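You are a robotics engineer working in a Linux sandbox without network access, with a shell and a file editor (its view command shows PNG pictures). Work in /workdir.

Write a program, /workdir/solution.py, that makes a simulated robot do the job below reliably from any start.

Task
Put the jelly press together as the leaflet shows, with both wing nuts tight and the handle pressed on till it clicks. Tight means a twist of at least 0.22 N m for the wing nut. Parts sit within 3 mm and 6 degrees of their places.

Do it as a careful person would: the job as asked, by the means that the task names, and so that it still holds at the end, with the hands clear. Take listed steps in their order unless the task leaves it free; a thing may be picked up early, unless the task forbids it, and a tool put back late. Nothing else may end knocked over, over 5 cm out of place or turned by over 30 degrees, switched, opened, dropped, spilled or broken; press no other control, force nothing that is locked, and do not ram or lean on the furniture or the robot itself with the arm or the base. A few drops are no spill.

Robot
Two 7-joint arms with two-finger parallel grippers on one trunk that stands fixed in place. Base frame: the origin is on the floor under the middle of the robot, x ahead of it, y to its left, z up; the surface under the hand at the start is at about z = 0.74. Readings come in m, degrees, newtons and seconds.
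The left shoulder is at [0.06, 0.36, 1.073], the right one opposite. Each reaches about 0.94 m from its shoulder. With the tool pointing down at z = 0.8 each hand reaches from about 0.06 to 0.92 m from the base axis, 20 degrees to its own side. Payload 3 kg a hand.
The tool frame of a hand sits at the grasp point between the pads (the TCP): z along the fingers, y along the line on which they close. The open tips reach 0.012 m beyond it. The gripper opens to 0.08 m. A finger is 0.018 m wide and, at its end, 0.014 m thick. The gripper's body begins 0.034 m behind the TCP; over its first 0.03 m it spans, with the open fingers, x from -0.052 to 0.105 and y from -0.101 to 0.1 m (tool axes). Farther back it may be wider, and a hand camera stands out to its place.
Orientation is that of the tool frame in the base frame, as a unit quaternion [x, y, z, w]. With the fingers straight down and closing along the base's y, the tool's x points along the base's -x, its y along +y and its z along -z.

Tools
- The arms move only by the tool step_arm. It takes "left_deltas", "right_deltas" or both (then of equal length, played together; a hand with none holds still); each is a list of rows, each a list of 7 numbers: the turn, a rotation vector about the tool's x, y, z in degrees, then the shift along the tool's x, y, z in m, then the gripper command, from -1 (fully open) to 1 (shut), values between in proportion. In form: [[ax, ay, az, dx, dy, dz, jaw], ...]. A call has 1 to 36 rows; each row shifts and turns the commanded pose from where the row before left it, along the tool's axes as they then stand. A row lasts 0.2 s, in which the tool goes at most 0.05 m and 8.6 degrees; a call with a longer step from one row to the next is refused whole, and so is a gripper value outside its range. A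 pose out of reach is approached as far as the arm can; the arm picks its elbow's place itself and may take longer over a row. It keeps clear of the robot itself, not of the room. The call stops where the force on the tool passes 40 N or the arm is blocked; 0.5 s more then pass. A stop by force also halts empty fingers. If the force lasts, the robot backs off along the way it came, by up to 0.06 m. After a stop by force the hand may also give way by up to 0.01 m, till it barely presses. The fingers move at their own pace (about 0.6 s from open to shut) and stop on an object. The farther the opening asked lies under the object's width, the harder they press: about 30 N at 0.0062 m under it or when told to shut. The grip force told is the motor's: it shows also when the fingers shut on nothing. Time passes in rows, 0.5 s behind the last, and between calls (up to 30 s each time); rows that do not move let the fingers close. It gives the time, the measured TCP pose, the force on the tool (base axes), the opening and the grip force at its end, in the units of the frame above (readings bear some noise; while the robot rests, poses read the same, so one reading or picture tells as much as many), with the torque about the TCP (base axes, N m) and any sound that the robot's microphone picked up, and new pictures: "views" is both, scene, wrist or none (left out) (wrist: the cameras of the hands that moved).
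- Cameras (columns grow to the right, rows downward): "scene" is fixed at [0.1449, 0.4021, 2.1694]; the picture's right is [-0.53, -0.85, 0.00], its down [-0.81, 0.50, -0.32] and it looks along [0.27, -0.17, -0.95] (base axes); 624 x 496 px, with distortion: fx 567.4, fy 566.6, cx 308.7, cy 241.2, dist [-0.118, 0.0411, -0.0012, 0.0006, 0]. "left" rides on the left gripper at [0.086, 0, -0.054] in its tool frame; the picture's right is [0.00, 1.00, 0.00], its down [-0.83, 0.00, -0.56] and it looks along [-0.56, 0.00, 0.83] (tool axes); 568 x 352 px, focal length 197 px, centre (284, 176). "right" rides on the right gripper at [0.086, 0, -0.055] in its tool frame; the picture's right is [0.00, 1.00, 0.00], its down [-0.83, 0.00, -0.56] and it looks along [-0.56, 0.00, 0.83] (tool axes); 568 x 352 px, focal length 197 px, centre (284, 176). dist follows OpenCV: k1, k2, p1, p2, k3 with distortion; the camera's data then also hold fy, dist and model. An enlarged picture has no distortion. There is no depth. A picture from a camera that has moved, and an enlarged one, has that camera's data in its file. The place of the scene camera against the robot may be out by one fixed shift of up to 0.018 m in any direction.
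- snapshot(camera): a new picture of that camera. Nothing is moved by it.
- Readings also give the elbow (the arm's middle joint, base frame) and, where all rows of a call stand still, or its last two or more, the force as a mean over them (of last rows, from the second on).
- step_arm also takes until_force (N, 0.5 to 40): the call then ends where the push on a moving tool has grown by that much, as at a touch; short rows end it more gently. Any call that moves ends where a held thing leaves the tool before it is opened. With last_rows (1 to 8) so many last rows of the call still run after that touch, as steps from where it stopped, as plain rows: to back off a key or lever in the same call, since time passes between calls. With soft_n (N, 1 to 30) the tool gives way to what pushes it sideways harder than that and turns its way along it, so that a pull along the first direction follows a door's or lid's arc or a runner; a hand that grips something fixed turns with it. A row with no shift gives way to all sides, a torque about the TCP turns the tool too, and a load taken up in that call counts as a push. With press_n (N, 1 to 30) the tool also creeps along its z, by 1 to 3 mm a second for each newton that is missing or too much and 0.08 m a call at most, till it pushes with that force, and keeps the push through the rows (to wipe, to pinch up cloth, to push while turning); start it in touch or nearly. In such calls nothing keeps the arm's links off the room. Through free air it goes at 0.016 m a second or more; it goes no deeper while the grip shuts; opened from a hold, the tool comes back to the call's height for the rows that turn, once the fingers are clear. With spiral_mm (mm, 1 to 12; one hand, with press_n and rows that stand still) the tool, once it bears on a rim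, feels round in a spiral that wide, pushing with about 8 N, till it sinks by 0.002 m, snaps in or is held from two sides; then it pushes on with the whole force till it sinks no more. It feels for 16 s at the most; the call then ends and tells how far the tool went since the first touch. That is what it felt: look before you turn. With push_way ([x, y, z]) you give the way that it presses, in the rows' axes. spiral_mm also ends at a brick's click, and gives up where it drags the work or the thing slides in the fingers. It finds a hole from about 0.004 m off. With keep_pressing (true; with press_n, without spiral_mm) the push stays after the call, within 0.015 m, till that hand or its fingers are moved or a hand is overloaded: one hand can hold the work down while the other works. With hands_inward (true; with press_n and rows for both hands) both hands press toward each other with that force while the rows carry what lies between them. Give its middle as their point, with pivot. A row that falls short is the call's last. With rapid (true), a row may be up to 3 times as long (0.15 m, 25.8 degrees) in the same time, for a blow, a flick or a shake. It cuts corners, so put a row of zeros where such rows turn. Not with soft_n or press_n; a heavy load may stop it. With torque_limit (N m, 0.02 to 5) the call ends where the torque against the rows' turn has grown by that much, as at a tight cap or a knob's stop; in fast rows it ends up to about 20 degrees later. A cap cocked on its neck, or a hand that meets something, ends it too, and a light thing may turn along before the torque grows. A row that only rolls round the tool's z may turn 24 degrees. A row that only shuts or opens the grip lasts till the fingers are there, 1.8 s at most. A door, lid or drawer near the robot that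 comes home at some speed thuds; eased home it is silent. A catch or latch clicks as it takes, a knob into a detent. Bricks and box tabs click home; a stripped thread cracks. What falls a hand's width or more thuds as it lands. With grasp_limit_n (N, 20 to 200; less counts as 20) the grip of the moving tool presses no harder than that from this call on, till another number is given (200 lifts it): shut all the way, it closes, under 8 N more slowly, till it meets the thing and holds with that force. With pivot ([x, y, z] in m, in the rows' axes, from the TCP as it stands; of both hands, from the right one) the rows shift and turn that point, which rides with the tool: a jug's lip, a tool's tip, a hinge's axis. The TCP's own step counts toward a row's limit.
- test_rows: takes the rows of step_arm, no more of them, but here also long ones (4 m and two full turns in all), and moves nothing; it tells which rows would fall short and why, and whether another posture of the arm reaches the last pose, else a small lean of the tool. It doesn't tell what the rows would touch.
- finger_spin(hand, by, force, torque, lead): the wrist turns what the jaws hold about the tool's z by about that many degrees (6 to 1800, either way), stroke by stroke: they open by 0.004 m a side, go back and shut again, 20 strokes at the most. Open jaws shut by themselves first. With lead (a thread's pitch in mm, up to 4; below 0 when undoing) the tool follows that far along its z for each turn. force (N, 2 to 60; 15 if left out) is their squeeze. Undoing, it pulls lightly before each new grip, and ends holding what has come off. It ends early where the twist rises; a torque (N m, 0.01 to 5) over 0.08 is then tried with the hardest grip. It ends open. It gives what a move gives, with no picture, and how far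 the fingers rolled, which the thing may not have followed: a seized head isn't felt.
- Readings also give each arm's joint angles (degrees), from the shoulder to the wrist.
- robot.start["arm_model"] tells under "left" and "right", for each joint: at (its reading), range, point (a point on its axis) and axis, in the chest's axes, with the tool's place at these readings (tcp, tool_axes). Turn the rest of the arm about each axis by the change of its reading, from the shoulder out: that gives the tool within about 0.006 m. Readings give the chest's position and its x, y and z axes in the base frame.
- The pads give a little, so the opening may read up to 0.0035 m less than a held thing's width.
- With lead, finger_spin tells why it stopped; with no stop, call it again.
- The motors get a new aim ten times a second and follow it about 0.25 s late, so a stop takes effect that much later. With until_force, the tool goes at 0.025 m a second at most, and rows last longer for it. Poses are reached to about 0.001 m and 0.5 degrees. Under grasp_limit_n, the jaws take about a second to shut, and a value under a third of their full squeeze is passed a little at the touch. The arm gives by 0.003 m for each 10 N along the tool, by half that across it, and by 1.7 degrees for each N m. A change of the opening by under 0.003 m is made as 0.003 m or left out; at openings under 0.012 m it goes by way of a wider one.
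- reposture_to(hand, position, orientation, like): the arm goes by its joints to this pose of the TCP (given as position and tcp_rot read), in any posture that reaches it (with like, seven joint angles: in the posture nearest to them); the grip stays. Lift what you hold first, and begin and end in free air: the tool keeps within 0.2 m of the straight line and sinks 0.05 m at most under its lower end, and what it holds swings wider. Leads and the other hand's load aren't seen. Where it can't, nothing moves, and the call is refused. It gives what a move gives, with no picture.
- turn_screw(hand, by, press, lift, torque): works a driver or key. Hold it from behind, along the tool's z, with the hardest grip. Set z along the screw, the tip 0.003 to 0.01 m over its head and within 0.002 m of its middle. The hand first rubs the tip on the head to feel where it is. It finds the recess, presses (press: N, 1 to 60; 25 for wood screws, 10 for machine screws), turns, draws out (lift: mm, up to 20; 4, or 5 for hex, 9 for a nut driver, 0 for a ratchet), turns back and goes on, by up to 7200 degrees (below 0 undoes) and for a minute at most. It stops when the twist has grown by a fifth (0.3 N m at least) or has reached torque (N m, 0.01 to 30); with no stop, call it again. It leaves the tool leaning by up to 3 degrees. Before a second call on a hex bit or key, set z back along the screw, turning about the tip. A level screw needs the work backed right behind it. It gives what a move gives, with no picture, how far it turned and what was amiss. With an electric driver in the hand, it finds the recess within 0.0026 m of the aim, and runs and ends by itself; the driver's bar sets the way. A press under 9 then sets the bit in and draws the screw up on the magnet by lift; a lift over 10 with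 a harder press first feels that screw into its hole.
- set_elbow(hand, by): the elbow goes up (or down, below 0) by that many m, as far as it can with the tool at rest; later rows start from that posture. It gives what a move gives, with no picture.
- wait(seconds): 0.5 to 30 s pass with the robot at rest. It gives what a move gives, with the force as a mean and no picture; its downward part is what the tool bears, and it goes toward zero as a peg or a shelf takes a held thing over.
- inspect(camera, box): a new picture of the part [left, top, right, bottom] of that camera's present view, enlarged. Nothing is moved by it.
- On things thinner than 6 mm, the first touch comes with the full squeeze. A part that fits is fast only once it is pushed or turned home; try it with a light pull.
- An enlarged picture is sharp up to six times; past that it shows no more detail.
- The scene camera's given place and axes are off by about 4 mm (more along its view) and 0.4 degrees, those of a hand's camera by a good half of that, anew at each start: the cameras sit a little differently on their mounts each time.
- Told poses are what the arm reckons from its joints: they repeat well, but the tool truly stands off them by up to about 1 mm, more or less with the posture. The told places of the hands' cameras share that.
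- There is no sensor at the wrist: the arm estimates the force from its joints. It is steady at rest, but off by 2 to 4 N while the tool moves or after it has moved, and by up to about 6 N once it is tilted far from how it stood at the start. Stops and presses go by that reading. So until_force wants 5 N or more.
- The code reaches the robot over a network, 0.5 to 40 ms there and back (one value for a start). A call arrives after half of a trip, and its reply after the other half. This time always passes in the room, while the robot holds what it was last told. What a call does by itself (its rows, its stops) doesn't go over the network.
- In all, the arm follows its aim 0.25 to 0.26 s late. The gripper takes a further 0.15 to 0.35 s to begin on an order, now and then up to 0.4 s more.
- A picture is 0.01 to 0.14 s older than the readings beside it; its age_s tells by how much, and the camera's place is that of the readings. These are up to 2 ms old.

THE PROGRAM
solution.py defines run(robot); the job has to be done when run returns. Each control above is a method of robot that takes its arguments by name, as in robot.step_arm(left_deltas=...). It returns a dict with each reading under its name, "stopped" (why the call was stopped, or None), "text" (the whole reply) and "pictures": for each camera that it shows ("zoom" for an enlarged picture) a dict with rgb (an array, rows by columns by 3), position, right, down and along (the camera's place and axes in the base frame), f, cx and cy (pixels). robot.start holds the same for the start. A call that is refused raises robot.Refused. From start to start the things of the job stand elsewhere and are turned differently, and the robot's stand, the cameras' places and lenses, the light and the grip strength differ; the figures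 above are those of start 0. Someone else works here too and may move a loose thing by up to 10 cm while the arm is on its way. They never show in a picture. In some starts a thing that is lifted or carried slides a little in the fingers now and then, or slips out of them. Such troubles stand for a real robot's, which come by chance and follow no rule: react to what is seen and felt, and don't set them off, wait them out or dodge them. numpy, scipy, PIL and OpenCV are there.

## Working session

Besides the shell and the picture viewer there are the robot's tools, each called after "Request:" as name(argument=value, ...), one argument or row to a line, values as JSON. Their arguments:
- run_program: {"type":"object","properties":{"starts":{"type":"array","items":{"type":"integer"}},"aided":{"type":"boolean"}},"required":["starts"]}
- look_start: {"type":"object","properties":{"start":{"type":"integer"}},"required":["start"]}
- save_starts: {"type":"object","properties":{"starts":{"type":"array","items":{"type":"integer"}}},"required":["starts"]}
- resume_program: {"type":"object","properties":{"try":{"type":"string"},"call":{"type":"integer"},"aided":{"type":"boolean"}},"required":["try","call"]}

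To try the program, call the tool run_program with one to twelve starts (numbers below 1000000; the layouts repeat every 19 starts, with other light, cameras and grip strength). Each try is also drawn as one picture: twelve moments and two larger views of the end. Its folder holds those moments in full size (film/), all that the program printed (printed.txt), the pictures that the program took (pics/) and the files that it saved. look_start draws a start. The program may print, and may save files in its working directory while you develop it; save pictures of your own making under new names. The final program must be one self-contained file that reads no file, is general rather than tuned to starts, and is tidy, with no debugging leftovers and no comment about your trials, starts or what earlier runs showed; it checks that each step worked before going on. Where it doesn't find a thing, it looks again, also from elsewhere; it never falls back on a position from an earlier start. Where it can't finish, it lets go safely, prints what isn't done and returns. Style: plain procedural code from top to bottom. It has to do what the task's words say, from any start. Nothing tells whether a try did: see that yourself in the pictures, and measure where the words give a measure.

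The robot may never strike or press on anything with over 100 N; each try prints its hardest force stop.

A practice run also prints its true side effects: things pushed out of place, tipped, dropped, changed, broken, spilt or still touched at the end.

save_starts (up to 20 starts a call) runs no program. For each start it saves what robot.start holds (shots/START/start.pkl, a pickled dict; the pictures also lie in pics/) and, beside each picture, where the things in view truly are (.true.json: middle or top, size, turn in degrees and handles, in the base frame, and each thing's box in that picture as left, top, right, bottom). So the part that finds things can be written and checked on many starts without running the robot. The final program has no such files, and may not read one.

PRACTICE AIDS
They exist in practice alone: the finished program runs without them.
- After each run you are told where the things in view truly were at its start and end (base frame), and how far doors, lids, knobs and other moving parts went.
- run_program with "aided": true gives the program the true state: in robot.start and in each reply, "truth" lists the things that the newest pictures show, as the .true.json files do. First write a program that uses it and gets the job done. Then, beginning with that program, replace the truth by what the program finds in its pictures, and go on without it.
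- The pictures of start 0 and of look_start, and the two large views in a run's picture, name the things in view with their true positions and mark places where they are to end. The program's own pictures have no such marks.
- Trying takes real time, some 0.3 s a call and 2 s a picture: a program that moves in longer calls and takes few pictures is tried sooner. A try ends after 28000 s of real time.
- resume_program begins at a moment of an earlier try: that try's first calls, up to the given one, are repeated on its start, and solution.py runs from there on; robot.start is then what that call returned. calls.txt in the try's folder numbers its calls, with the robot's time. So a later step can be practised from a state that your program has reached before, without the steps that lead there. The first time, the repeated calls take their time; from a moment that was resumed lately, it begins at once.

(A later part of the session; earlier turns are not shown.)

Request:
run_program(
  starts=[123,128,129,132,117,120,118,124,125,115,116,119],
  aided=true,
)

```text
start 123: the program ran to its end; ended at 834 s after 464 calls; force stops 0; side effects: none; picture: runs/036_start123/film.png
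truly, at the start (base frame, m): press base middle [0.593, 0.11, 0.852], turned -90.0 degrees; juice cup middle [0.544, 0.458, 0.763], turned -93.0 degrees; juice pan middle [0.641, 0.322, 0.752], turned -89.0 degrees; oak stave middle [0.471, -0.135, 0.794], turned -10.0 degrees; oak stave middle [0.461, -0.196, 0.794], turned -10.0 degrees; oak stave middle [0.45, -0.257, 0.794], turned -10.0 degrees; oak stave middle [0.44, -0.318, 0.794], turned -10.0 degrees; oak stave middle [0.53, -0.145, 0.794], turned -10.0 degrees; oak stave middle [0.52, -0.206, 0.794], turned -10.0 degrees; oak stave middle [0.509, -0.267, 0.794], turned -10.0 degrees; oak stave middle [0.499, -0.328, 0.794], turned -10.0 degrees; basket hoop middle [0.65, -0.121, 0.748], turned 165.0 degrees; press ram middle [0.48, 0.347, 0.788], turned 121.0 degrees; cross beam middle [0.738, -0.43, 0.786], turned -130.0 degrees; wing nut middle [0.627, 0.459, 0.749], turned 164.0 degrees; wing nut middle [0.67, -0.238, 0.749], turned -114.0 degrees
truly, at the end (base frame, m): press base middle [0.593, 0.11, 0.852], turned -90.0 degrees; juice cup middle [0.512, 0.11, 0.774], turned 176.0 degrees; juice pan middle [0.616, 0.11, 0.816], turned -90.0 degrees; oak stave middle [0.629, 0.157, 0.856], turned -90.0 degrees; oak stave middle [0.469, -0.154, 0.772], turned -10.0 degrees; oak stave middle [0.596, 0.144, 0.856], turned 135.0 degrees; oak stave middle [0.676, 0.11, 0.856], turned 0.0 degrees; oak stave middle [0.663, 0.077, 0.856], turned -45.0 degrees; oak stave middle [0.63, 0.064, 0.856], turned 90.0 degrees; oak stave middle [0.663, 0.144, 0.856], turned -135.0 degrees; oak stave middle [0.596, 0.077, 0.856], turned 45.0 degrees; basket hoop middle [0.65, -0.121, 0.748], turned 165.0 degrees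; press ram middle [0.48, 0.347, 0.788], turned 121.0 degrees; cross beam middle [0.738, -0.43, 0.786], turned -130.0 degrees; wing nut middle [0.627, 0.459, 0.749], turned 164.0 degrees; wing nut middle [0.67, -0.238, 0.749], turned -114.0 degrees
Looking again: the fingers don't get down to the cup.
Looking again: the stave slipped out of the fingers.
Looking again: the stave isn't in the rack.
Looking again: the stave isn't in sight.
Looking again: the stave isn't in sight.
Looking again: no hand can bring the stave to its place.
Looking again: no hand can bring the stave to its place.
Looking again: no hand can bring the stave to its place.
Looking again: no hand can bring the stave to its place.
Looking again: no hand can bring the stave to its place.
Looking again: no hand can bring the stave to its place.
Not done: stave, hoop, ram, beam, nut, nut, handle

start 128: the program ran to its end; ended at 1315 s after 730 calls; force stops 0; side effects: none; picture: runs/036_start128/film.png
truly, at the start (base frame, m): press base middle [0.477, 0.081, 0.852], turned 176.0 degrees; juice cup middle [0.309, 0.283, 0.763], turned 79.0 degrees; juice pan middle [0.483, 0.52, 0.752], turned -40.0 degrees; oak stave middle [0.336, -0.092, 0.794], turned -7.0 degrees; oak stave middle [0.328, -0.153, 0.794], turned -7.0 degrees; oak stave middle [0.321, -0.215, 0.794], turned -7.0 degrees; oak stave middle [0.314, -0.276, 0.794], turned -7.0 degrees; oak stave middle [0.395, -0.099, 0.794], turned -7.0 degrees; oak stave middle [0.388, -0.16, 0.794], turned -7.0 degrees; oak stave middle [0.38, -0.222, 0.794], turned -7.0 degrees; oak stave middle [0.373, -0.283, 0.794], turned -7.0 degrees; basket hoop middle [0.525, -0.133, 0.748], turned 18.0 degrees; press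 ram middle [0.689, 0.52, 0.788], turned 99.0 degrees; cross beam middle [0.565, -0.393, 0.757], turned 42.0 degrees; wing nut middle [0.593, 0.324, 0.749], turned -89.0 degrees; wing nut middle [0.683, -0.177, 0.749], turned -133.0 degrees
truly, at the end (base frame, m): press base middle [0.479, 0.081, 0.852], turned 175.0 degrees; juice cup middle [0.487, 0.163, 0.774], turned 119.0 degrees; juice pan middle [0.477, 0.058, 0.816], turned 175.0 degrees; oak stave middle [0.511, 0.075, 0.856], turned 40.0 degrees; oak stave middle [0.44, 0.014, 0.856], turned 40.0 degrees; oak stave middle [0.472, -0.002, 0.856], turned 85.0 degrees; oak stave middle [0.48, 0.092, 0.856], turned 85.0 degrees; oak stave middle [0.446, 0.081, 0.856], turned -50.0 degrees; oak stave middle [0.506, 0.009, 0.856], turned 130.0 degrees; oak stave middle [0.522, 0.041, 0.856], turned 175.0 degrees; oak stave middle [0.429, 0.049, 0.856], turned -5.0 degrees; basket hoop middle [0.476, 0.045, 0.892], turned 130.0 degrees; press ram middle [0.475, 0.044, 0.868], turned 47.0 degrees; cross beam middle [0.476, 0.045, 0.961], turned 175.0 degrees; wing nut middle [0.381, 0.054, 0.965], turned 85.0 degrees; wing nut middle [0.57, 0.036, 0.965], turned -88.0 degrees
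Looking again: the nut doesn't come along.
The press is put together.

start 129: the program ran to its end; ended at 1181 s after 636 calls; force stops 0; side effects: none; picture: runs/036_start129/film.png
truly, at the start (base frame, m): press base middle [0.557, -0.006, 0.852], turned 5.0 degrees; juice cup middle [0.523, 0.394, 0.763], turned -166.0 degrees; juice pan middle [0.677, 0.255, 0.752], turned 175.0 degrees; oak stave middle [0.425, -0.22, 0.794], turned 13.0 degrees; oak stave middle [0.439, -0.28, 0.794], turned 13.0 degrees; oak stave middle [0.453, -0.341, 0.794], turned 13.0 degrees; oak stave middle [0.467, -0.401, 0.794], turned 13.0 degrees; oak stave middle [0.484, -0.206, 0.794], turned 13.0 degrees; oak stave middle [0.498, -0.267, 0.794], turned 13.0 degrees; oak stave middle [0.511, -0.327, 0.794], turned 13.0 degrees; oak stave middle [0.525, -0.388, 0.794], turned 13.0 degrees; basket hoop middle [0.623, -0.215, 0.748], turned -90.0 degrees; press ram middle [0.649, 0.464, 0.788], turned 60.0 degrees; cross beam middle [0.567, -0.493, 0.781], turned -180.0 degrees; wing nut middle [0.547, 0.233, 0.749], turned -123.0 degrees; wing nut middle [0.695, -0.356, 0.749], turned -173.0 degrees
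truly, at the end (base frame, m): press base middle [0.557, -0.006, 0.852], turned 5.0 degrees; juice cup middle [0.565, -0.087, 0.774], turned 137.0 degrees; juice pan middle [0.556, 0.018, 0.816], turned 6.0 degrees; oak stave middle [0.525, -0.005, 0.856], turned 51.0 degrees; oak stave middle [0.584, 0.068, 0.856], turned 51.0 degrees; oak stave middle [0.559, -0.015, 0.856], turned 96.0 degrees; oak stave middle [0.55, 0.078, 0.856], turned -84.0 degrees; oak stave middle [0.591, 0.002, 0.856], turned 141.0 degrees; oak stave middle [0.518, 0.061, 0.856], turned 141.0 degrees; oak stave middle [0.508, 0.027, 0.856], turned 5.0 degrees; oak stave middle [0.601, 0.036, 0.856], turned -174.0 degrees; basket hoop middle [0.554, 0.031, 0.892], turned -129.0 degrees; press ram middle [0.554, 0.032, 0.868], turned 10.0 degrees; cross beam middle [0.554, 0.03, 0.961], turned 5.0 degrees; wing nut middle [0.459, 0.022, 0.965], turned -94.0 degrees; wing nut middle [0.649, 0.039, 0.965], turned -117.0 degrees
Looking again: the stave slipped out of the fingers.
The press is put together.

start 132: the program ran to its end; ended at 839 s after 472 calls; force stops 0; side effects: none; picture: runs/036_start132/film.png
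truly, at the start (base frame, m): press base middle [0.63, 0.001, 0.852], turned 177.0 degrees; juice cup middle [0.8, 0.164, 0.763], turned -4.0 degrees; juice pan middle [0.543, 0.274, 0.752], turned 109.0 degrees; oak stave middle [0.511, -0.186, 0.794], turned -1.0 degrees; oak stave middle [0.511, -0.248, 0.794], turned -1.0 degrees; oak stave middle [0.51, -0.31, 0.794], turned -1.0 degrees; oak stave middle [0.51, -0.372, 0.794], turned -1.0 degrees; oak stave middle [0.571, -0.187, 0.794], turned -1.0 degrees; oak stave middle [0.571, -0.249, 0.794], turned -1.0 degrees; oak stave middle [0.57, -0.311, 0.794], turned -1.0 degrees; oak stave middle [0.57, -0.373, 0.794], turned -1.0 degrees; basket hoop middle [0.731, -0.241, 0.748], turned -112.0 degrees; press ram middle [0.648, 0.48, 0.788], turned 95.0 degrees; cross beam middle [0.664, -0.529, 0.781], turned 160.0 degrees; wing nut middle [0.762, 0.263, 0.749], turned -133.0 degrees; wing nut middle [0.701, -0.39, 0.749], turned 5.0 degrees
truly, at the end (base frame, m): press base middle [0.63, 0.001, 0.852], turned 177.0 degrees; juice cup middle [0.634, 0.083, 0.774], turned -53.0 degrees; juice pan middle [0.628, -0.022, 0.816], turned 177.0 degrees; oak stave middle [0.675, -0.037, 0.856], turned 177.0 degrees; oak stave middle [0.459, -0.459, 0.747], turned 150.0 degrees; oak stave middle [0.659, -0.07, 0.856], turned 132.0 degrees; oak stave middle [0.625, -0.082, 0.856], turned 87.0 degrees; oak stave middle [0.663, -0.003, 0.856], turned -138.0 degrees; oak stave middle [0.581, -0.033, 0.856], turned -3.0 degrees; oak stave middle [0.593, -0.067, 0.856], turned -138.0 degrees; oak stave middle [0.596, -0.001, 0.856], turned -47.0 degrees; basket hoop middle [0.731, -0.241, 0.748], turned -112.0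 degrees; press ram middle [0.648, 0.48, 0.788], turned 95.0 degrees; cross beam middle [0.664, -0.529, 0.781], turned 160.0 degrees; wing nut middle [0.762, 0.263, 0.749], turned -133.0 degrees; wing nut middle [0.701, -0.39, 0.749], turned 5.0 degrees
Looking again: the stave slipped out of the fingers.
Looking again: the stave isn't where it was.
Looking again: the stave isn't in the rack.
Looking again: the stave isn't between the fingers.
Looking again: no hand can bring the stave to its place.
Looking again: no hand can bring the stave to its place.
Looking again: no hand can bring the stave to its place.
Looking again: no hand can bring the stave to its place.
Looking again: no hand can bring the stave to its place.
Looking again: no hand can bring the stave to its place.
Looking again: no hand can bring the stave to its place.
Looking again: no hand can bring the stave to its place.
Looking again: no hand can bring the stave to its place.
Looking again: no hand can bring the stave to its place.
Looking again: no hand can bring the stave to its place.
Not done: stave, hoop, ram, beam, nut, nut, handle

start 117: the program ran to its end; ended at 1332 s after 681 calls; force stops 0; side effects: none; picture: runs/036_start117/film.png
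truly, at the start (base frame, m): press base middle [0.614, 0.0, 0.852], turned -92.0 degrees; juice cup middle [0.51, 0.267, 0.763], turned -128.0 degrees; juice pan middle [0.671, 0.234, 0.752], turned -90.0 degrees; oak stave middle [0.426, -0.218, 0.794], turned -1.0 degrees; oak stave middle [0.425, -0.28, 0.794], turned -1.0 degrees; oak stave middle [0.424, -0.342, 0.794], turned -1.0 degrees; oak stave middle [0.423, -0.404, 0.794], turned -1.0 degrees; oak stave middle [0.486, -0.219, 0.794], turned -1.0 degrees; oak stave middle [0.485, -0.281, 0.794], turned -1.0 degrees; oak stave middle [0.484, -0.343, 0.794], turned -1.0 degrees; oak stave middle [0.483, -0.405, 0.794], turned -1.0 degrees; basket hoop middle [0.64, -0.206, 0.748], turned -93.0 degrees; press ram middle [0.657, 0.432, 0.788], turned 97.0 degrees; cross beam middle [0.633, -0.488, 0.781], turned 9.0 degrees; wing nut middle [0.606, 0.504, 0.749], turned -1.0 degrees; wing nut middle [0.795, -0.061, 0.749], turned -95.0 degrees
truly, at the end (base frame, m): press base middle [0.614, 0.0, 0.852], turned -92.0 degrees; juice cup middle [0.533, 0.004, 0.774], turned -161.0 degrees; juice pan middle [0.636, -0.001, 0.816], turned -93.0 degrees; oak stave middle [0.652, 0.045, 0.856], turned -93.0 degrees; oak stave middle [0.684, 0.029, 0.856], turned 42.0 degrees; oak stave middle [0.696, -0.004, 0.857], turned -3.0 degrees; oak stave middle [0.603, 0.0, 0.856], turned 177.0 degrees; oak stave middle [0.681, -0.037, 0.856], turned -48.0 degrees; oak stave middle [0.647, -0.049, 0.856], turned 87.0 degrees; oak stave middle [0.618, 0.033, 0.856], turned -48.0 degrees; oak stave middle [0.615, -0.034, 0.856], turned -138.0 degrees; basket hoop middle [0.65, -0.002, 0.892], turned -48.0 degrees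; press ram middle [0.649, -0.003, 0.868], turned 33.0 degrees; cross beam middle [0.65, 0.0, 0.961], turned 88.0 degrees; wing nut middle [0.654, 0.094, 0.965], turned 8.0 degrees; wing nut middle [0.646, -0.096, 0.965], turned -134.0 degrees
The press is put together.

start 120: the program ran to its end; ended at 1442 s after 784 calls; force stops 2, the hardest at 52 N; side effects: none; picture: runs/036_start120/film.png
truly, at the start (base frame, m): press base middle [0.571, 0.089, 0.852], turned -95.0 degrees; juice cup middle [0.409, 0.3, 0.763], turned 64.0 degrees; juice pan middle [0.58, 0.343, 0.752], turned -107.0 degrees; oak stave middle [0.385, -0.12, 0.794], turned 1.0 degrees; oak stave middle [0.386, -0.182, 0.794], turned 1.0 degrees; oak stave middle [0.386, -0.244, 0.794], turned 1.0 degrees; oak stave middle [0.387, -0.306, 0.794], turned 1.0 degrees; oak stave middle [0.445, -0.119, 0.794], turned 1.0 degrees; oak stave middle [0.446, -0.181, 0.794], turned 1.0 degrees; oak stave middle [0.446, -0.243, 0.794], turned 1.0 degrees; oak stave middle [0.447, -0.305, 0.794], turned 1.0 degrees; basket hoop middle [0.562, -0.12, 0.748], turned -81.0 degrees; press ram middle [0.555, 0.526, 0.788], turned -163.0 degrees; cross beam middle [0.845, -0.169, 0.786], turned -3.0 degrees; wing nut middle [0.726, 0.413, 0.749], turned 10.0 degrees; wing nut middle [0.599, -0.274, 0.749], turned -51.0 degrees
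truly, at the end (base frame, m): press base middle [0.571, 0.089, 0.852], turned -95.0 degrees; juice cup middle [0.491, 0.096, 0.774], turned 30.0 degrees; juice pan middle [0.594, 0.087, 0.816], turned -95.0 degrees; oak stave middle [0.577, 0.122, 0.856], turned 130.0 degrees; oak stave middle [0.638, 0.05, 0.856], turned -50.0 degrees; oak stave middle [0.612, 0.133, 0.856], turned -94.0 degrees; oak stave middle [0.561, 0.09, 0.856], turned -5.0 degrees; oak stave middle [0.572, 0.056, 0.856], turned 40.0 degrees; oak stave middle [0.644, 0.117, 0.856], turned 40.0 degrees; oak stave middle [0.655, 0.082, 0.856], turned -5.0 degrees; oak stave middle [0.604, 0.039, 0.856], turned 85.0 degrees; basket hoop middle [0.608, 0.086, 0.892], turned -140.0 degrees; press ram middle [0.608, 0.087, 0.868], turned 131.0 degrees; cross beam middle [0.608, 0.086, 0.961], turned 85.0 degrees; wing nut middle [0.616, 0.18, 0.965], turned -75.0 degrees; wing nut middle [0.6, -0.009, 0.965], turned 73.0 degrees
Looking again: the left arm was stopped on its way.
Looking again: the left arm was stopped on its way.
The press is put together.

start 118: the program ran to its end; ended at 1236 s after 683 calls; force stops 0; side effects: none; picture: runs/036_start118/film.png
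truly, at the start (base frame, m): press base middle [0.565, 0.08, 0.852], turned -88.0 degrees; juice cup middle [0.522, 0.301, 0.763], turned -55.0 degrees; juice pan middle [0.7, 0.348, 0.752], turned 156.0 degrees; oak stave middle [0.439, -0.137, 0.794], turned 6.0 degrees; oak stave middle [0.445, -0.198, 0.794], turned 6.0 degrees; oak stave middle [0.451, -0.26, 0.794], turned 6.0 degrees; oak stave middle [0.457, -0.322, 0.794], turned 6.0 degrees; oak stave middle [0.499, -0.131, 0.794], turned 6.0 degrees; oak stave middle [0.505, -0.193, 0.794], turned 6.0 degrees; oak stave middle [0.511, -0.254, 0.794], turned 6.0 degrees; oak stave middle [0.516, -0.316, 0.794], turned 6.0 degrees; basket hoop middle [0.634, -0.131, 0.748], turned -95.0 degrees; press ram middle [0.508, 0.579, 0.788], turned -77.0 degrees; cross beam middle [0.858, -0.291, 0.757], turned 117.0 degrees; wing nut middle [0.507, 0.494, 0.749], turned -146.0 degrees; wing nut middle [0.628, -0.43, 0.749], turned 125.0 degrees
truly, at the end (base frame, m): press base middle [0.566, 0.08, 0.852], turned -88.0 degrees; juice cup middle [0.485, 0.077, 0.774], turned 167.0 degrees; juice pan middle [0.589, 0.082, 0.816], turned -88.0 degrees; oak stave middle [0.568, 0.114, 0.856], turned 138.0 degrees; oak stave middle [0.637, 0.05, 0.856], turned 138.0 degrees; oak stave middle [0.601, 0.129, 0.856], turned 93.0 degrees; oak stave middle [0.556, 0.08, 0.856], turned 3.0 degrees; oak stave middle [0.571, 0.048, 0.856], turned 47.0 degrees; oak stave middle [0.635, 0.117, 0.856], turned 47.0 degrees; oak stave middle [0.649, 0.084, 0.856], turned 2.0 degrees; oak stave middle [0.605, 0.035, 0.856], turned 92.0 degrees; basket hoop middle [0.603, 0.082, 0.892], turned -42.0 degrees; press ram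 middle [0.603, 0.082, 0.868], turned -143.0 degrees; cross beam middle [0.603, 0.081, 0.961], turned 92.0 degrees; wing nut middle [0.598, 0.176, 0.965], turned -166.0 degrees; wing nut middle [0.606, -0.014, 0.965], turned 71.0 degrees
The press is put together.

start 124: the program ran to its end; ended at 1190 s after 651 calls; force stops 0; side effects: none; picture: runs/036_start124/film.png
truly, at the start (base frame, m): press base middle [0.541, 0.05, 0.852], turned -80.0 degrees; juice cup middle [0.377, 0.344, 0.763], turned 8.0 degrees; juice pan middle [0.55, 0.326, 0.752], turned -173.0 degrees; oak stave middle [0.37, -0.142, 0.794], turned -1.0 degrees; oak stave middle [0.369, -0.204, 0.794], turned -1.0 degrees; oak stave middle [0.368, -0.266, 0.794], turned -1.0 degrees; oak stave middle [0.368, -0.328, 0.794], turned -1.0 degrees; oak stave middle [0.43, -0.143, 0.794], turned -1.0 degrees; oak stave middle [0.429, -0.205, 0.794], turned -1.0 degrees; oak stave middle [0.428, -0.267, 0.794], turned -1.0 degrees; oak stave middle [0.428, -0.329, 0.794], turned -1.0 degrees; basket hoop middle [0.537, -0.189, 0.748], turned -114.0 degrees; press ram middle [0.627, 0.515, 0.788], turned 42.0 degrees; cross beam middle [0.53, -0.501, 0.757], turned -161.0 degrees; wing nut middle [0.378, 0.26, 0.749], turned -99.0 degrees; wing nut middle [0.526, -0.301, 0.749], turned -56.0 degrees
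truly, at the end (base frame, m): press base middle [0.541, 0.05, 0.852], turned -80.0 degrees; juice cup middle [0.461, 0.036, 0.774], turned 178.0 degrees; juice pan middle [0.563, 0.054, 0.816], turned -80.0 degrees; oak stave middle [0.538, 0.083, 0.856], turned 145.0 degrees; oak stave middle [0.615, 0.029, 0.856], turned -35.0 degrees; oak stave middle [0.623, 0.065, 0.856], turned 10.0 degrees; oak stave middle [0.53, 0.048, 0.856], turned 10.0 degrees; oak stave middle [0.55, 0.018, 0.856], turned 55.0 degrees; oak stave middle [0.603, 0.095, 0.856], turned 55.0 degrees; oak stave middle [0.568, 0.103, 0.856], turned -80.0 degrees; oak stave middle [0.585, 0.01, 0.856], turned 100.0 degrees; basket hoop middle [0.577, 0.056, 0.892], turned -80.0 degrees; press ram middle [0.578, 0.057, 0.868], turned -4.0 degrees; cross beam middle [0.577, 0.056, 0.961], turned -80.0 degrees; wing nut middle [0.56, 0.15, 0.965], turned -90.0 degrees; wing nut middle [0.594, -0.037, 0.965], turned 64.0 degrees
Looking again: the cup isn't between the fingers.
The press is put together.

start 125: the program ran to its end; ended at 1466 s after 793 calls; force stops 0; side effects: none; picture: runs/036_start125/film.png
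truly, at the start (base frame, m): press base middle [0.572, 0.166, 0.852], turned -179.0 degrees; juice cup middle [0.595, 0.48, 0.763], turned 80.0 degrees; juice pan middle [0.771, 0.415, 0.752], turned 86.0 degrees; oak stave middle [0.515, -0.001, 0.794], turned 4.0 degrees; oak stave middle [0.519, -0.063, 0.794], turned 4.0 degrees; oak stave middle [0.523, -0.125, 0.794], turned 4.0 degrees; oak stave middle [0.527, -0.187, 0.794], turned 4.0 degrees; oak stave middle [0.575, 0.003, 0.794], turned 4.0 degrees; oak stave middle [0.579, -0.059, 0.794], turned 4.0 degrees; oak stave middle [0.583, -0.121, 0.794], turned 4.0 degrees; oak stave middle [0.587, -0.183, 0.794], turned 4.0 degrees; basket hoop middle [0.711, -0.092, 0.748], turned -169.0 degrees; press ram middle [0.502, 0.381, 0.788], turned 98.0 degrees; cross beam middle [0.623, -0.202, 0.757], turned 17.0 degrees; wing nut middle [0.459, 0.483, 0.749], turned -27.0 degrees; wing nut middle [0.65, -0.389, 0.749], turned -8.0 degrees
truly, at the end (base frame, m): press base middle [0.572, 0.166, 0.852], turned -179.0 degrees; juice cup middle [0.571, 0.248, 0.774], turned 128.0 degrees; juice pan middle [0.573, 0.143, 0.816], turned -179.0 degrees; oak stave middle [0.575, 0.083, 0.856], turned -89.0 degrees; oak stave middle [0.541, 0.095, 0.856], turned 46.0 degrees; oak stave middle [0.54, 0.162, 0.856], turned 136.0 degrees; oak stave middle [0.527, 0.128, 0.856], turned 1.0 degrees; oak stave middle [0.573, 0.177, 0.856], turned -89.0 degrees; oak stave middle [0.606, 0.163, 0.856], turned 46.0 degrees; oak stave middle [0.607, 0.097, 0.856], turned -44.0 degrees; oak stave middle [0.62, 0.13, 0.856], turned -179.0 degrees; basket hoop middle [0.573, 0.13, 0.892], turned -179.0 degrees; press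 ram middle [0.574, 0.128, 0.868], turned 73.0 degrees; cross beam middle [0.572, 0.13, 0.961], turned 1.0 degrees; wing nut middle [0.477, 0.128, 0.965], turned 23.0 degrees; wing nut middle [0.667, 0.131, 0.965], turned -173.0 degrees
The press is put together.

start 115: the program ran to its end; ended at 1196 s after 659 calls; force stops 0; side effects: none; picture: runs/036_start115/film.png
truly, at the start (base frame, m): press base middle [0.652, 0.0, 0.852], turned -90.0 degrees; juice cup middle [0.481, 0.051, 0.763], turned 46.0 degrees; juice pan middle [0.717, 0.27, 0.752], turned 155.0 degrees; oak stave middle [0.488, -0.168, 0.794], turned -2.0 degrees; oak stave middle [0.486, -0.23, 0.794], turned -2.0 degrees; oak stave middle [0.484, -0.292, 0.794], turned -2.0 degrees; oak stave middle [0.481, -0.354, 0.794], turned -2.0 degrees; oak stave middle [0.548, -0.17, 0.794], turned -2.0 degrees; oak stave middle [0.546, -0.232, 0.794], turned -2.0 degrees; oak stave middle [0.543, -0.294, 0.794], turned -2.0 degrees; oak stave middle [0.541, -0.356, 0.794], turned -2.0 degrees; basket hoop middle [0.679, -0.209, 0.748], turned -85.0 degrees; press ram middle [0.546, 0.275, 0.788], turned -159.0 degrees; cross beam middle [0.747, -0.475, 0.781], turned -169.0 degrees; wing nut middle [0.73, 0.462, 0.749], turned 149.0 degrees; wing nut middle [0.752, -0.329, 0.749], turned -134.0 degrees
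truly, at the end (base frame, m): press base middle [0.652, -0.002, 0.852], turned -89.0 degrees; juice cup middle [0.571, -0.003, 0.774], turned 32.0 degrees; juice pan middle [0.674, 0.0, 0.816], turned -89.0 degrees; oak stave middle [0.687, 0.047, 0.856], turned -89.0 degrees; oak stave middle [0.72, 0.034, 0.856], turned 46.0 degrees; oak stave middle [0.641, -0.001, 0.856], turned 1.0 degrees; oak stave middle [0.735, 0.001, 0.856], turned 1.0 degrees; oak stave middle [0.722, -0.033, 0.856], turned -44.0 degrees; oak stave middle [0.689, -0.047, 0.856], turned 91.0 degrees; oak stave middle [0.654, 0.032, 0.856], turned -44.0 degrees; oak stave middle [0.655, -0.034, 0.856], turned -133.0 degrees; basket hoop middle [0.688, 0.0, 0.892], turned -44.0 degrees; press ram middle [0.688, -0.001, 0.868], turned 160.0 degrees; cross beam middle [0.689, 0.0, 0.961], turned -89.0 degrees; wing nut middle [0.687, 0.094, 0.965], turned -80.0 degrees; wing nut middle [0.69, -0.096, 0.965], turned -125.0 degrees
Looking again: no hand can bring the nut to its place.
The press is put together.

start 116: the program ran to its end; ended at 1226 s after 626 calls; force stops 0; side effects: none; picture: runs/036_start116/film.png
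truly, at the start (base frame, m): press base middle [0.604, 0.183, 0.852], turned 1.0 degrees; juice cup middle [0.422, 0.246, 0.763], turned -16.0 degrees; juice pan middle [0.542, 0.465, 0.752], turned -13.0 degrees; oak stave middle [0.37, -0.036, 0.794], turned 11.0 degrees; oak stave middle [0.382, -0.097, 0.794], turned 11.0 degrees; oak stave middle [0.394, -0.157, 0.794], turned 11.0 degrees; oak stave middle [0.405, -0.218, 0.794], turned 11.0 degrees; oak stave middle [0.429, -0.024, 0.794], turned 11.0 degrees; oak stave middle [0.441, -0.085, 0.794], turned 11.0 degrees; oak stave middle [0.452, -0.146, 0.794], turned 11.0 degrees; oak stave middle [0.464, -0.207, 0.794], turned 11.0 degrees; basket hoop middle [0.574, -0.111, 0.748], turned -98.0 degrees; press ram middle [0.384, 0.449, 0.788], turned -7.0 degrees; cross beam middle [0.73, -0.219, 0.781], turned 96.0 degrees; wing nut middle [0.712, 0.407, 0.749], turned -29.0 degrees; wing nut middle [0.344, -0.317, 0.749], turned 120.0 degrees
truly, at the end (base frame, m): press base middle [0.604, 0.183, 0.852], turned 1.0 degrees; juice cup middle [0.605, 0.101, 0.774], turned 46.0 degrees; juice pan middle [0.603, 0.206, 0.816], turned 0.0 degrees; oak stave middle [0.603, 0.267, 0.856], turned 91.0 degrees; oak stave middle [0.636, 0.254, 0.856], turned 45.0 degrees; oak stave middle [0.57, 0.186, 0.856], turned 46.0 degrees; oak stave middle [0.603, 0.173, 0.856], turned 90.0 degrees; oak stave middle [0.637, 0.187, 0.856], turned 135.0 degrees; oak stave middle [0.57, 0.253, 0.856], turned 136.0 degrees; oak stave middle [0.556, 0.22, 0.856], turned 1.0 degrees; oak stave middle [0.65, 0.22, 0.856], turned -180.0 degrees; basket hoop middle [0.603, 0.22, 0.892], turned -44.0 degrees; press ram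 middle [0.605, 0.22, 0.868], turned -32.0 degrees; cross beam middle [0.604, 0.22, 0.961], turned 1.0 degrees; wing nut middle [0.509, 0.218, 0.965], turned 114.0 degrees; wing nut middle [0.699, 0.22, 0.965], turned -64.0 degrees
The press is put together.

start 119: the program ran to its end; ended at 1306 s after 694 calls; force stops 0; side effects: none; picture: runs/036_start119/film.png
truly, at the start (base frame, m): press base middle [0.562, 0.144, 0.852], turned -84.0 degrees; juice cup middle [0.761, 0.242, 0.763], turned 160.0 degrees; juice pan middle [0.685, 0.434, 0.752], turned -88.0 degrees; oak stave middle [0.469, -0.051, 0.794], turned 0.0 degrees; oak stave middle [0.47, -0.113, 0.794], turned 0.0 degrees; oak stave middle [0.47, -0.175, 0.794], turned 0.0 degrees; oak stave middle [0.47, -0.237, 0.794], turned 0.0 degrees; oak stave middle [0.529, -0.051, 0.794], turned 0.0 degrees; oak stave middle [0.53, -0.113, 0.794], turned 0.0 degrees; oak stave middle [0.53, -0.175, 0.794], turned 0.0 degrees; oak stave middle [0.53, -0.237, 0.794], turned 0.0 degrees; basket hoop middle [0.64, -0.108, 0.748], turned 173.0 degrees; press ram middle [0.432, 0.354, 0.788], turned -91.0 degrees; cross beam middle [0.518, -0.35, 0.781], turned -177.0 degrees; wing nut middle [0.836, 0.558, 0.749], turned 24.0 degrees; wing nut middle [0.772, -0.024, 0.749], turned 143.0 degrees
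truly, at the end (base frame, m): press base middle [0.562, 0.144, 0.852], turned -84.0 degrees; juice cup middle [0.481, 0.136, 0.774], turned 138.0 degrees; juice pan middle [0.584, 0.147, 0.816], turned -84.0 degrees; oak stave middle [0.561, 0.178, 0.856], turned 141.0 degrees; oak stave middle [0.627, 0.185, 0.856], turned 51.0 degrees; oak stave middle [0.593, 0.195, 0.856], turned -84.0 degrees; oak stave middle [0.552, 0.143, 0.857], turned 6.0 degrees; oak stave middle [0.568, 0.111, 0.856], turned 51.0 degrees; oak stave middle [0.644, 0.153, 0.856], turned 6.0 degrees; oak stave middle [0.635, 0.119, 0.856], turned -39.0 degrees; oak stave middle [0.603, 0.102, 0.856], turned 96.0 degrees; basket hoop middle [0.598, 0.149, 0.892], turned 141.0 degrees; press ram middle [0.599, 0.147, 0.868], turned -140.0 degrees; cross beam middle [0.599, 0.148, 0.961], turned 96.0 degrees; wing nut middle [0.588, 0.243, 0.965], turned -84.0 degrees; wing nut middle [0.609, 0.054, 0.965], turned -156.0 degrees
The press is put together.
```

```bash
cd /workdir/runs; for r in 123 132 129; do echo "=== $r"; n=$(grep -n "slipped" 036_start$r/log.txt | head -1 | cut -d: -f1); sed -n "$((n-10)),$((n+45))p" 036_start$r/log.txt | cut -c1-170; done
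```

```text
=== 123
 163   down (-0.3 -0.0 -0.3 -0.1 -0.0 0.1) (1.6 0.4 4.6)
 166   place 0.93 (0.4 0.3 0.2 -0.0 -0.0 -0.1)
 166   seated 0.91 (-0.0 -0.1 0.6 0.0 -0.1 -0.3)
 166 PLAN stave 2.50 left 8.00 0.00 True [0.4610 -0.1972 0.8377 h80 t180]
 171 look_at stave 1.65 0.91 (-0.0 0.8 -1.1 -0.0 0.0 0.1)
 171   own 0.95 (-0.1 0.0 0.0 -0.0 -0.0 -0.1)
 174   between 0.84 (0.1 -0.2 -0.4 -0.0 -0.1 -0.1)
 175 gripped stave 8.00 7.20 (1.0 0.6 -0.1 -0.1 0.4 0.1)
 177   STOP stopped in row 11 (left hand): the held thing left the tool; the commanded pose is now the measured one
 177   HEARD heard: thud
 177 SETBACK the stave slipped out of the fingers
 190 PLAN stave 4.93 left 8.00 0.00 True [0.4604 -0.1941 0.8374 h80 t180]
 197 look_at stave 1.47 0.79 (-1.3 3.6 -0.6 0.0 0.0 0.2)
 197   again 1.46 0.78 (-1.3 3.6 -0.5 0.3 0.0 0.1)
 197   own 0.34 (-0.5 -0.6 -0.0 0.1 0.1 -0.2)
 197 SETBACK the stave isn't in the rack
 211 search stave 0.74 0.61 [0.4238 -0.3059 0.7545 h26 t90]
 212   zoomed 0.74 0.61 [0.4238 -0.3059 0.7545 h26 t90]
 226 search stave 0.62 0.62 [0.5115 0.3740 0.7469 h-114 t90]
 227   zoomed 0.62 0.62 [0.5115 0.3740 0.7469 h-114 t90]
 241 search leaflet 1.11 0.87 [0.8697 0.0988 0.7414 h2 t0]
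 241 search stave 0.51 0.52 [0.3707 -0.1312 0.7545 h-178 t90]
 242   zoomed 0.51 0.52 [0.3707 -0.1312 0.7545 h-178 t90]
 242 PLAN stave 5.61 left 8.00 0.14 True [0.5093 -0.2653 0.8385 h80 t165]
 248 look_at stave 1.47 0.93 (-0.6 3.9 0.2 -0.0 -0.0 0.1)
 248   own 0.85 (-0.1 -0.1 0.0 -0.1 0.0 0.2)
 251   between 0.89 (0.0 0.1 0.2 0.2 -0.1 -0.1)
 252 gripped stave 8.00 7.20 (0.0 -0.2 -0.3 -0.2 -0.0 -0.3)
 256   load 0.97 (2.5 2.1 2.8 -0.1 -0.7 0.1)
 256   place 0.96 (-4.2 0.4 0.0 0.0 -0.0 0.4)
 259   load 0.86 (0.3 -0.0 -0.0 -0.1 0.2 -0.4)
 259   place 0.93 (0.1 0.6 -0.0 -0.0 -0.0 0.1)
 260   above (-0.6 -0.7 0.8 -0.1 0.1 -0.1)
 261   down (-0.3 -0.6 -0.2 0.3 -0.4 -0.1) (-0.7 0.5 6.3)
 264   place 0.92 (0.1 0.6 -0.4 -0.0 -0.0 0.1)
 264   seated 0.90 (-0.3 -0.4 0.1 0.2 -0.1 0.1)
 264 PLAN stave 2.63 left 8.00 0.00 True [0.4502 -0.2591 0.8371 h80 t180]
 268 look_at stave 1.63 0.90 (-0.2 -0.0 -0.9 -0.0 0.0 0.1)
 268   own 0.85 (-0.1 -0.1 0.0 -0.0 -0.0 -0.0)
 271   between 0.81 (-0.1 0.0 0.1 0.2 -0.1 -0.0)
 272 gripped stave 8.00 7.20 (0.5 0.3 -0.4 -0.0 0.3 0.0)
 276   load 0.90 (1.8 0.8 -0.1 0.3 0.3 0.1)
 276   place 0.96 (1.2 -1.6 -0.0 -0.0 -0.0 -0.1)
 279   load 0.89 (0.4 -0.2 -0.2 -0.1 -0.2 -0.1)
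 279   place 0.90 (-0.6 -0.4 -0.3 0.0 -0.0 0.3)
 280   above (0.6 0.1 -0.4 -0.1 0.1 0.3)
 281   down (-0.0 -0.3 -0.6 0.0 0.1 -0.2) (0.3 -0.1 5.4)
 284   place 0.86 (0.1 0.3 0.1 -0.0 0.0 0.0)
 284   seated 0.90 (0.1 0.2 0.7 0.2 -0.0 0.3)
 284 PLAN stave 2.77 right 8.00 0.14 True [0.4992 -0.3300 0.8390 h-100 t165]
 291 look_at stave 1.59 0.93 (-1.4 -3.2 0.4 0.1 -0.1 -0.3)
 291   own 0.89 (-0.0 -0.1 0.0 -0.0 -0.0 -0.1)
 294   between 0.91 (-0.1 0.5 0.3 -0.1 -0.1 0.1)
 295 gripped stave 8.00 7.20 (0.2 -1.2 0.7 -0.2 0.3 0.1)
 300   load 0.86 (0.5 -2.0 0.1 -1.0 0.2 0.4)
 300   place 0.96 (-2.5 0.7 0.3 -0.0 0.0 -0.4)
=== 132
  85   above (0.2 -0.7 -0.6 0.2 0.1 -0.1)
  86   down (0.1 -0.5 -0.7 0.2 0.1 -0.1) (0.5 0.5 -0.5)
  89   place 0.90 (0.0 0.2 0.2 -0.0 0.0 0.3)
  89   seated 0.92 (0.0 -0.3 0.4 0.1 0.2 0.0)
  89 PLAN stave 3.80 right 29.00 0.64 True [0.5108 -0.2486 0.8390 h180 t165]
  93 look_at stave 1.62 0.91 (-0.2 -0.1 -0.1 0.0 -0.0 0.0)
  93   own 0.84 (-0.1 -0.0 0.0 -0.0 0.1 -0.0)
  96   between 0.91 (-0.2 0.2 -0.1 -0.0 0.3 -0.0)
  97 gripped stave 29.00 28.10 (0.3 0.4 -0.7 -0.1 -0.1 0.2)
 100   STOP stopped (right hand): the held thing left the tool; the commanded pose is now the measured one
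 100 SETBACK the stave slipped out of the fingers
 115 PLAN stave 4.39 left 29.00 0.64 True [0.5113 -0.1864 0.8390 h180 t165]
 122 look_at stave 1.56 0.82 (-0.9 -0.2 0.6 0.0 0.0 0.1)
 122   own 0.75 (0.1 -0.1 0.0 -0.0 -0.0 0.0)
 125   between 0.76 (-0.3 -0.1 0.2 -0.0 0.1 0.0)
 126 gripped stave 29.00 28.10 (0.6 -0.4 -0.0 0.1 -0.1 0.1)
 130   load 0.89 (1.5 -0.2 0.4 -0.6 -0.0 -0.2)
 130   place 0.91 (1.2 -0.2 0.6 -0.0 0.0 0.3)
 133   load 0.78 (0.2 0.2 0.3 -0.1 0.3 0.0)
 133   place 0.90 (0.4 0.0 0.0 -0.0 -0.0 0.1)
 134   above (-0.3 0.3 0.7 0.1 0.3 0.2)
 135   down (0.7 -0.1 0.0 -0.1 -0.2 0.1) (-1.3 1.5 2.8)
 138   place 0.90 (-0.1 -0.2 0.1 -0.0 0.0 -0.0)
 138   seated 0.87 (0.1 -0.1 -0.1 0.0 0.2 -0.0)
 138 PLAN stave 2.35 right 8.00 0.00 True [0.5715 -0.3106 0.8377 h-90 t180]
 145 look_at stave 1.38 0.81 (2.2 -1.0 -0.4 0.1 -0.1 -0.1)
 145   own 0.89 (-0.0 0.0 0.0 0.0 -0.0 0.1)
 148   between 0.89 (-0.2 0.2 0.2 0.0 0.1 -0.1)
 149 gripped stave 8.00 7.20 (0.8 -0.4 -0.4 0.1 0.0 -0.1)
 153   load 0.88 (0.5 -0.5 -0.4 0.3 0.2 -0.2)
 153   place 0.93 (0.9 -1.8 0.1 -0.0 0.0 -0.3)
 156   load 0.86 (0.0 -0.0 0.3 0.2 0.0 0.0)
 156   place 0.93 (0.0 0.3 -0.3 -0.0 -0.0 -0.2)
 157   above (-0.0 0.4 -0.8 0.1 0.1 0.0)
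 158   down (-0.5 0.0 0.1 0.0 0.2 0.0) (-0.2 0.1 3.1)
 161   place 0.91 (0.2 0.2 -0.1 -0.0 -0.0 0.0)
 161   seated 0.94 (0.1 -0.4 0.1 0.1 -0.1 0.0)
 161 PLAN stave 2.23 right 8.00 0.00 True [0.5701 -0.1855 0.8371 h-90 t180]
 165 look_at stave 1.19 0.67 (-0.8 0.2 -0.9 -0.1 -0.1 0.2)
 165   again 0.93 0.52 (-11.2 -6.2 -1.0 -0.0 -0.1 6.5)
 166   wide 0.57 0.19 [0.3515 -0.0486 0.7398 h40 t0]
 166 SETBACK the stave isn't where it was
 181 PLAN stave 2.70 right 8.00 0.00 True [0.5094 -0.3091 0.8374 h90 t180]
 184 look_at stave 1.49 0.81 (-0.2 2.5 -0.6 -0.1 -0.1 -0.2)
 184   own 0.97 (0.1 -0.1 0.0 -0.0 0.0 -0.1)
 187   between 0.86 (0.4 -0.0 0.3 0.1 -0.1 0.3)
 188 gripped stave 8.00 7.20 (0.5 -0.1 0.1 0.2 -0.3 -0.2)
 193   load 0.91 (0.8 0.4 -0.6 -0.3 0.4 -0.3)
 193   place 0.90 (-1.3 0.8 0.1 0.0 -0.0 0.3)
 196   load 0.91 (-0.4 -0.2 -0.2 0.0 -0.1 0.0)
 196   place 0.90 (0.2 0.4 0.2 -0.0 -0.0 -0.1)
 197   above (1.2 -0.2 -0.0 0.2 0.2 -0.3)
 198   down (0.2 -0.4 -0.2 0.2 0.2 0.0) (-2.9 0.0 3.8)
 201   place 0.89 (0.0 -0.1 -0.4 -0.0 0.0 0.0)
 201   seated 0.94 (-0.1 0.4 0.6 -0.1 -0.1 0.0)
 201 PLAN stave 2.44 right 8.00 0.00 True [0.5706 -0.1881 0.8371 h-91 t180]
=== 129
 209   above (-0.1 1.1 0.1 -0.1 -0.1 0.0)
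 210   down (0.2 -0.3 -0.6 -0.1 0.2 0.1) (-5.6 -2.0 6.4)
 213   place 0.88 (0.0 -0.4 0.0 0.0 0.0 -0.3)
 213   seated 0.92 (-0.1 0.3 0.7 -0.2 0.3 0.4)
 213 PLAN stave 1.49 right 8.00 0.14 True [0.4668 -0.4028 0.8391 h103 t165]
 219 look_at stave 1.73 0.92 (-1.1 3.1 -1.7 0.0 -0.0 0.1)
 219   own 0.86 (0.2 0.5 -0.0 -0.0 0.0 -0.1)
 222   between 0.85 (0.1 -0.0 -0.8 0.2 -0.1 0.1)
 223 gripped stave 8.00 7.30 (-1.2 -0.6 0.3 0.1 -0.0 -0.1)
 225   STOP stopped in row 4 (right hand): the held thing left the tool; the commanded pose is now the measured one
 225 SETBACK the stave slipped out of the fingers
 239 PLAN stave 1.81 right 8.00 0.14 True [0.4652 -0.3997 0.8390 h103 t165]
 243 look_at stave 1.76 0.95 (0.6 0.0 -1.6 0.0 0.0 0.0)
 243   own 0.91 (0.3 0.6 -0.0 -0.0 -0.0 -0.6)
 246   between 0.86 (-0.4 0.0 -0.5 0.2 -0.1 -0.5)
 247 gripped stave 8.00 7.30 (-1.1 0.1 0.7 -0.1 0.1 0.1)
 252   load 0.86 (-0.6 -1.6 0.6 -0.4 0.2 0.2)
 252   place 0.90 (1.5 -0.1 -0.7 -0.0 -0.0 -0.4)
 255   load 0.84 (-0.2 -0.2 0.2 0.0 0.1 0.3)
 255   place 0.93 (-0.1 0.6 -0.4 0.0 -0.0 0.4)
 256   above (0.0 0.7 -0.5 0.1 -0.0 0.1)
 257   down (-0.3 -0.1 0.3 0.0 0.1 0.1) (-0.2 -0.1 3.3)
 260   place 0.94 (0.1 0.3 -0.2 0.0 0.0 0.3)
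 260   seated 0.68 (0.2 0.3 0.4 -0.2 -0.3 0.2)
 260 PLAN stave 1.76 left 8.00 0.14 True [0.4518 -0.3399 0.8390 h103 t165]
 266 look_at stave 1.65 0.94 (0.4 -4.5 -1.4 -0.0 0.0 -0.0)
 266   own 0.86 (0.1 0.7 -0.0 -0.0 0.0 -0.0)
 269   between 0.88 (0.5 0.2 0.2 -0.1 -0.0 -0.0)
 270 gripped stave 8.00 7.30 (-0.5 0.4 -0.3 0.2 0.2 -0.2)
 275   load 0.88 (1.1 -0.3 -0.9 0.0 0.2 -0.2)
 275   place 0.81 (2.3 1.6 0.4 0.0 0.0 -0.3)
 278   load 0.86 (0.6 0.2 -0.0 0.0 -0.1 -0.0)
 278   place 0.78 (-0.3 -0.1 0.3 0.0 0.0 -0.2)
 278   place 0.80 (-0.3 -0.1 0.3 0.0 0.0 -0.1)
 278   place 0.79 (-0.3 -0.1 0.4 0.0 0.0 -0.1)
 279   above (0.7 -0.2 -0.4 -0.0 0.3 0.1)
 280   down (-0.1 -0.4 -1.2 -0.1 -0.0 -0.0) (-2.6 -1.7 -1.4)
 283   place 0.84 (0.4 0.3 0.7 0.0 0.0 0.4)
 283   seated 0.95 (0.2 0.2 0.9 -0.2 0.2 0.0)
 283 PLAN hoop 0.69 right 3.00 0.00 True [0.6607 -0.2522 0.7621 h-134 t180]
 290 look_at hoop 1.21 0.90 (0.4 1.1 -3.2 -0.0 0.0 -0.9)
 293   between 0.78 (-0.6 1.1 -1.1 -0.1 0.2 0.2)
 294 gripped hoop 3.00 2.50 (-0.7 0.9 0.5 -0.1 0.1 0.1)
 298   load 0.84 (-1.0 -0.2 1.7 0.8 0.2 0.1)
 298   place 0.90 (-1.5 0.9 -1.3 0.0 0.1 0.1)
 301   load 0.84 (0.1 0.2 0.1 0.0 -0.1 -0.0)
 301   place 0.90 (0.0 0.1 -0.0 0.0 0.1 0.0)
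 302   above (0.2 0.3 -0.0 -0.2 -0.2 0.4)
 303   down (0.1 0.2 -11.7 -0.2 0.1 0.4) (0.5 1.6 -1.8)
 306   place 0.91 (-0.4 0.1 0.5 -0.0 0.0 -0.0)
 306   seated 0.88 (-0.2 0.5 -1.4 0.1 -0.4 0.0)
 306 PLAN ram 0.52 left 24.00 0.00 True [0.6498 0.4633 0.8314 h-169 t180]
 312 look_at ram 1.72 0.89 (1.4 -0.0 -0.5 0.1 -0.6 -0.2)
 315   between 0.90 (0.0 -0.3 0.2 -0.5 0.1 -0.0)
 316 gripped ram 24.00 23.40 (-0.2 0.1 -0.5 -0.1 -0.1 0.1)
 320   load 0.91 (0.2 0.0 -0.3 0.1 -0.5 0.1)
```

```bash
cd /workdir/runs; grep -n -B8 -A4 "stopped on its way" 036_start120/log.txt | cut -c1-200; echo; grep -B8 -A6 "doesn't come along" 036_start128/log.txt | cut -c1-200; echo; grep -B8 -A8 "no hand" 036_start115/log.txt | cut -c1-200; echo; grep -B6 -A8 "get down" 036_start123/log.txt | cut -c1-200
```

```text
45-  71 gripped pan 26.93 27.80 (-0.6 0.5 -0.9 0.3 -0.2 0.1)
46-  75   load 0.48 (1.5 -0.3 -2.8 -0.8 -0.1 1.2)
47-  75   load again 0.52 (-0.5 -1.1 0.5 -3.5 -1.6 0.5)
48-  75   load again 0.82 (-6.2 -1.5 0.9 -9.5 32.1 1.4)
49-  75 PLAN pan 16.18 left 26.93 7.65 False [0.4492 0.2572 0.8884 h-119 t166]
50-  78   load 0.62 (-6.5 0.1 -1.8 0.5 6.4 -0.4)
51-  78 PLAN pan 16.31 left 26.93 7.65 False [0.5802 0.3543 1.0666 h13 t158]
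52-  79   STOP stopped (left hand): the force on the tool passed its limit at 40 N (the readings are from after the stop); th
53:  79 SETBACK the left arm was stopped on its way
54-  87 PLAN pan 18.47 left 26.93 7.65 False [0.3300 0.6204 1.1501 h-135 t180]
55-  90   STOP stopped (left hand): the force on the tool passed its limit at 52 N (the readings are from after the stop); th
56:  90 SETBACK the left arm was stopped on its way
57-  97 PLAN pan 18.64 left 26.93 7.65 False [0.3298 0.6199 1.1502 h-135 t180]
58- 102   load 0.62 (-4.7 0.1 -2.7 1.7 7.6 1.9)
59- 102   load again 0.77 (-3.8 0.7 -1.6 -1.4 -23.8 -0.5)
60- 102 PLAN pan 16.75 left 26.93 7.65 False [0.5751 0.3841 0.8844 h30 t151]

 534   down (0.5 -0.1 -0.9 0.2 -0.1 0.0) (0.4 -0.4 -0.5)
 536 PLAN nut 13.64 left 41.60 1.39 False [0.5000 0.3450 0.7567 h90 t155]
 541 look_at nut 1.70 0.86 (-1.8 -1.0 -0.1 -0.8 0.4 15.8)
 541 PLAN nut 19.90 left 41.60 2.39 False [0.5015 0.3448 0.7564 h89 t156]
 546 look_at nut 1.71 0.89 (0.0 0.3 0.1 -0.1 -0.3 0.3)
 550   between 0.86 (0.1 0.3 0.8 1.4 -0.3 -0.1)
 551 gripped nut 41.60 40.30 (-1.1 -0.1 -0.5 0.1 0.3 -0.1)
 552   STOP stopped in row 5 (left hand): the held thing left the tool; the commanded pose is now the measured one
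 553 SETBACK the nut doesn't come along
 568 PLAN nut 20.51 left 41.60 3.56 False [0.5058 0.3554 0.7565 h-75 t131]
 575 look_at nut 1.73 0.97 (-2.6 0.9 -0.6 3.7 8.1 1.4)
 578   between 0.88 (-0.2 -0.7 0.5 -0.3 -0.1 -0.7)
 579 gripped nut 41.60 40.90 (0.5 0.4 -0.1 -0.0 -0.0 0.1)
 584   load 0.98 (-1.2 0.7 0.8 -0.1 -0.6 -0.0)
 587   above (0.8 0.1 -0.8 -0.2 0.2 -0.0)

 392   seated 0.97 (0.5 -0.5 6.2 -0.9 0.2 -4.9)
 455   STOP stopped in row 10 (left hand): the torque grew by the amount asked; the commanded pose is now the measured one
 465   place 0.94 (0.1 -0.8 -1.1 -0.1 -0.1 -0.0)
 465   seated 0.97 (1.3 -0.6 -1.0 -0.6 -0.6 9.2)
 465 PLAN nut 13.78 right 41.60 1.39 False [0.7480 -0.3218 0.7568 h135 t156]
 472 look_at nut 0.00 0.00 (1.6 0.1 -9.3 -0.2 -1.8 -0.1)
 472   again -0.00 0.00 (3.0 0.1 -9.9 0.1 -5.8 0.3)
 473   wide 1.51 1.00 [0.5115 -1.8900 0.7400 h63 t0]
 473 SETBACK no hand can bring the nut to its place
 489 search nut 1.24 0.91 [0.7930 -0.2652 0.7543 h66 t124]
 490   zoomed 1.63 0.89 [0.8078 -0.2716 0.7489 h-151 t90]
 490 PLAN nut 17.84 right 41.60 2.39 False [0.8004 -0.2585 0.7562 h119 t155]
 495 look_at nut 1.65 0.82 (-1.3 0.0 -3.3 -0.7 0.8 -1.8)
 498   between 0.75 (0.3 -1.3 -0.3 1.5 -0.3 0.2)
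 499 gripped nut 41.60 40.30 (-0.8 0.4 -0.3 0.0 0.1 0.1)
 504   load 0.71 (1.3 0.4 0.9 0.8 0.5 0.2)
 507   above (-0.3 0.2 -0.2 -0.0 0.1 -0.2)

  20 search nut 1.48 0.99 [0.6265 0.4523 0.7543 h166 t123]
  21   zoomed 1.77 0.97 [0.6287 0.4542 0.7490 h163 t90]
  21 search nut 1.46 0.97 [0.6789 -0.2363 0.7489 h-105 t90]
  22   zoomed 1.71 0.96 [0.6788 -0.2393 0.7489 h-114 t90]
  22 PLAN cup 1.96 left 54.00 0.00 True [0.5481 0.4633 0.7787 h-166 t180]
  28 look_at cup 1.73 0.95 (-3.7 -5.1 -2.0 0.0 -0.0 0.1)
  33 SETBACK the fingers don't get down to the cup
  48 search cup 1.28 0.93 [0.5690 0.5036 0.7401 h-0 t0]
  49   zoomed 1.79 0.96 [0.5752 0.5081 0.7404 h-2 t0]
  49 PLAN cup 1.80 left 54.00 0.00 True [0.5752 0.5080 0.7784 h-107 t180]
  56 look_at cup 1.73 0.95 (-6.0 -6.2 -1.5 0.0 0.1 -0.7)
  59   between 0.92 (-0.2 -0.2 0.1 0.5 -0.0 0.1)
  60 gripped cup 54.00 53.60 (0.3 -0.1 -0.7 0.1 0.0 -0.1)
  64   load 0.98 (-1.5 -0.2 0.3 -0.1 0.5 -0.0)
  64   place 0.95 (1.7 -0.2 -0.1 -0.0 0.0 0.1)
```

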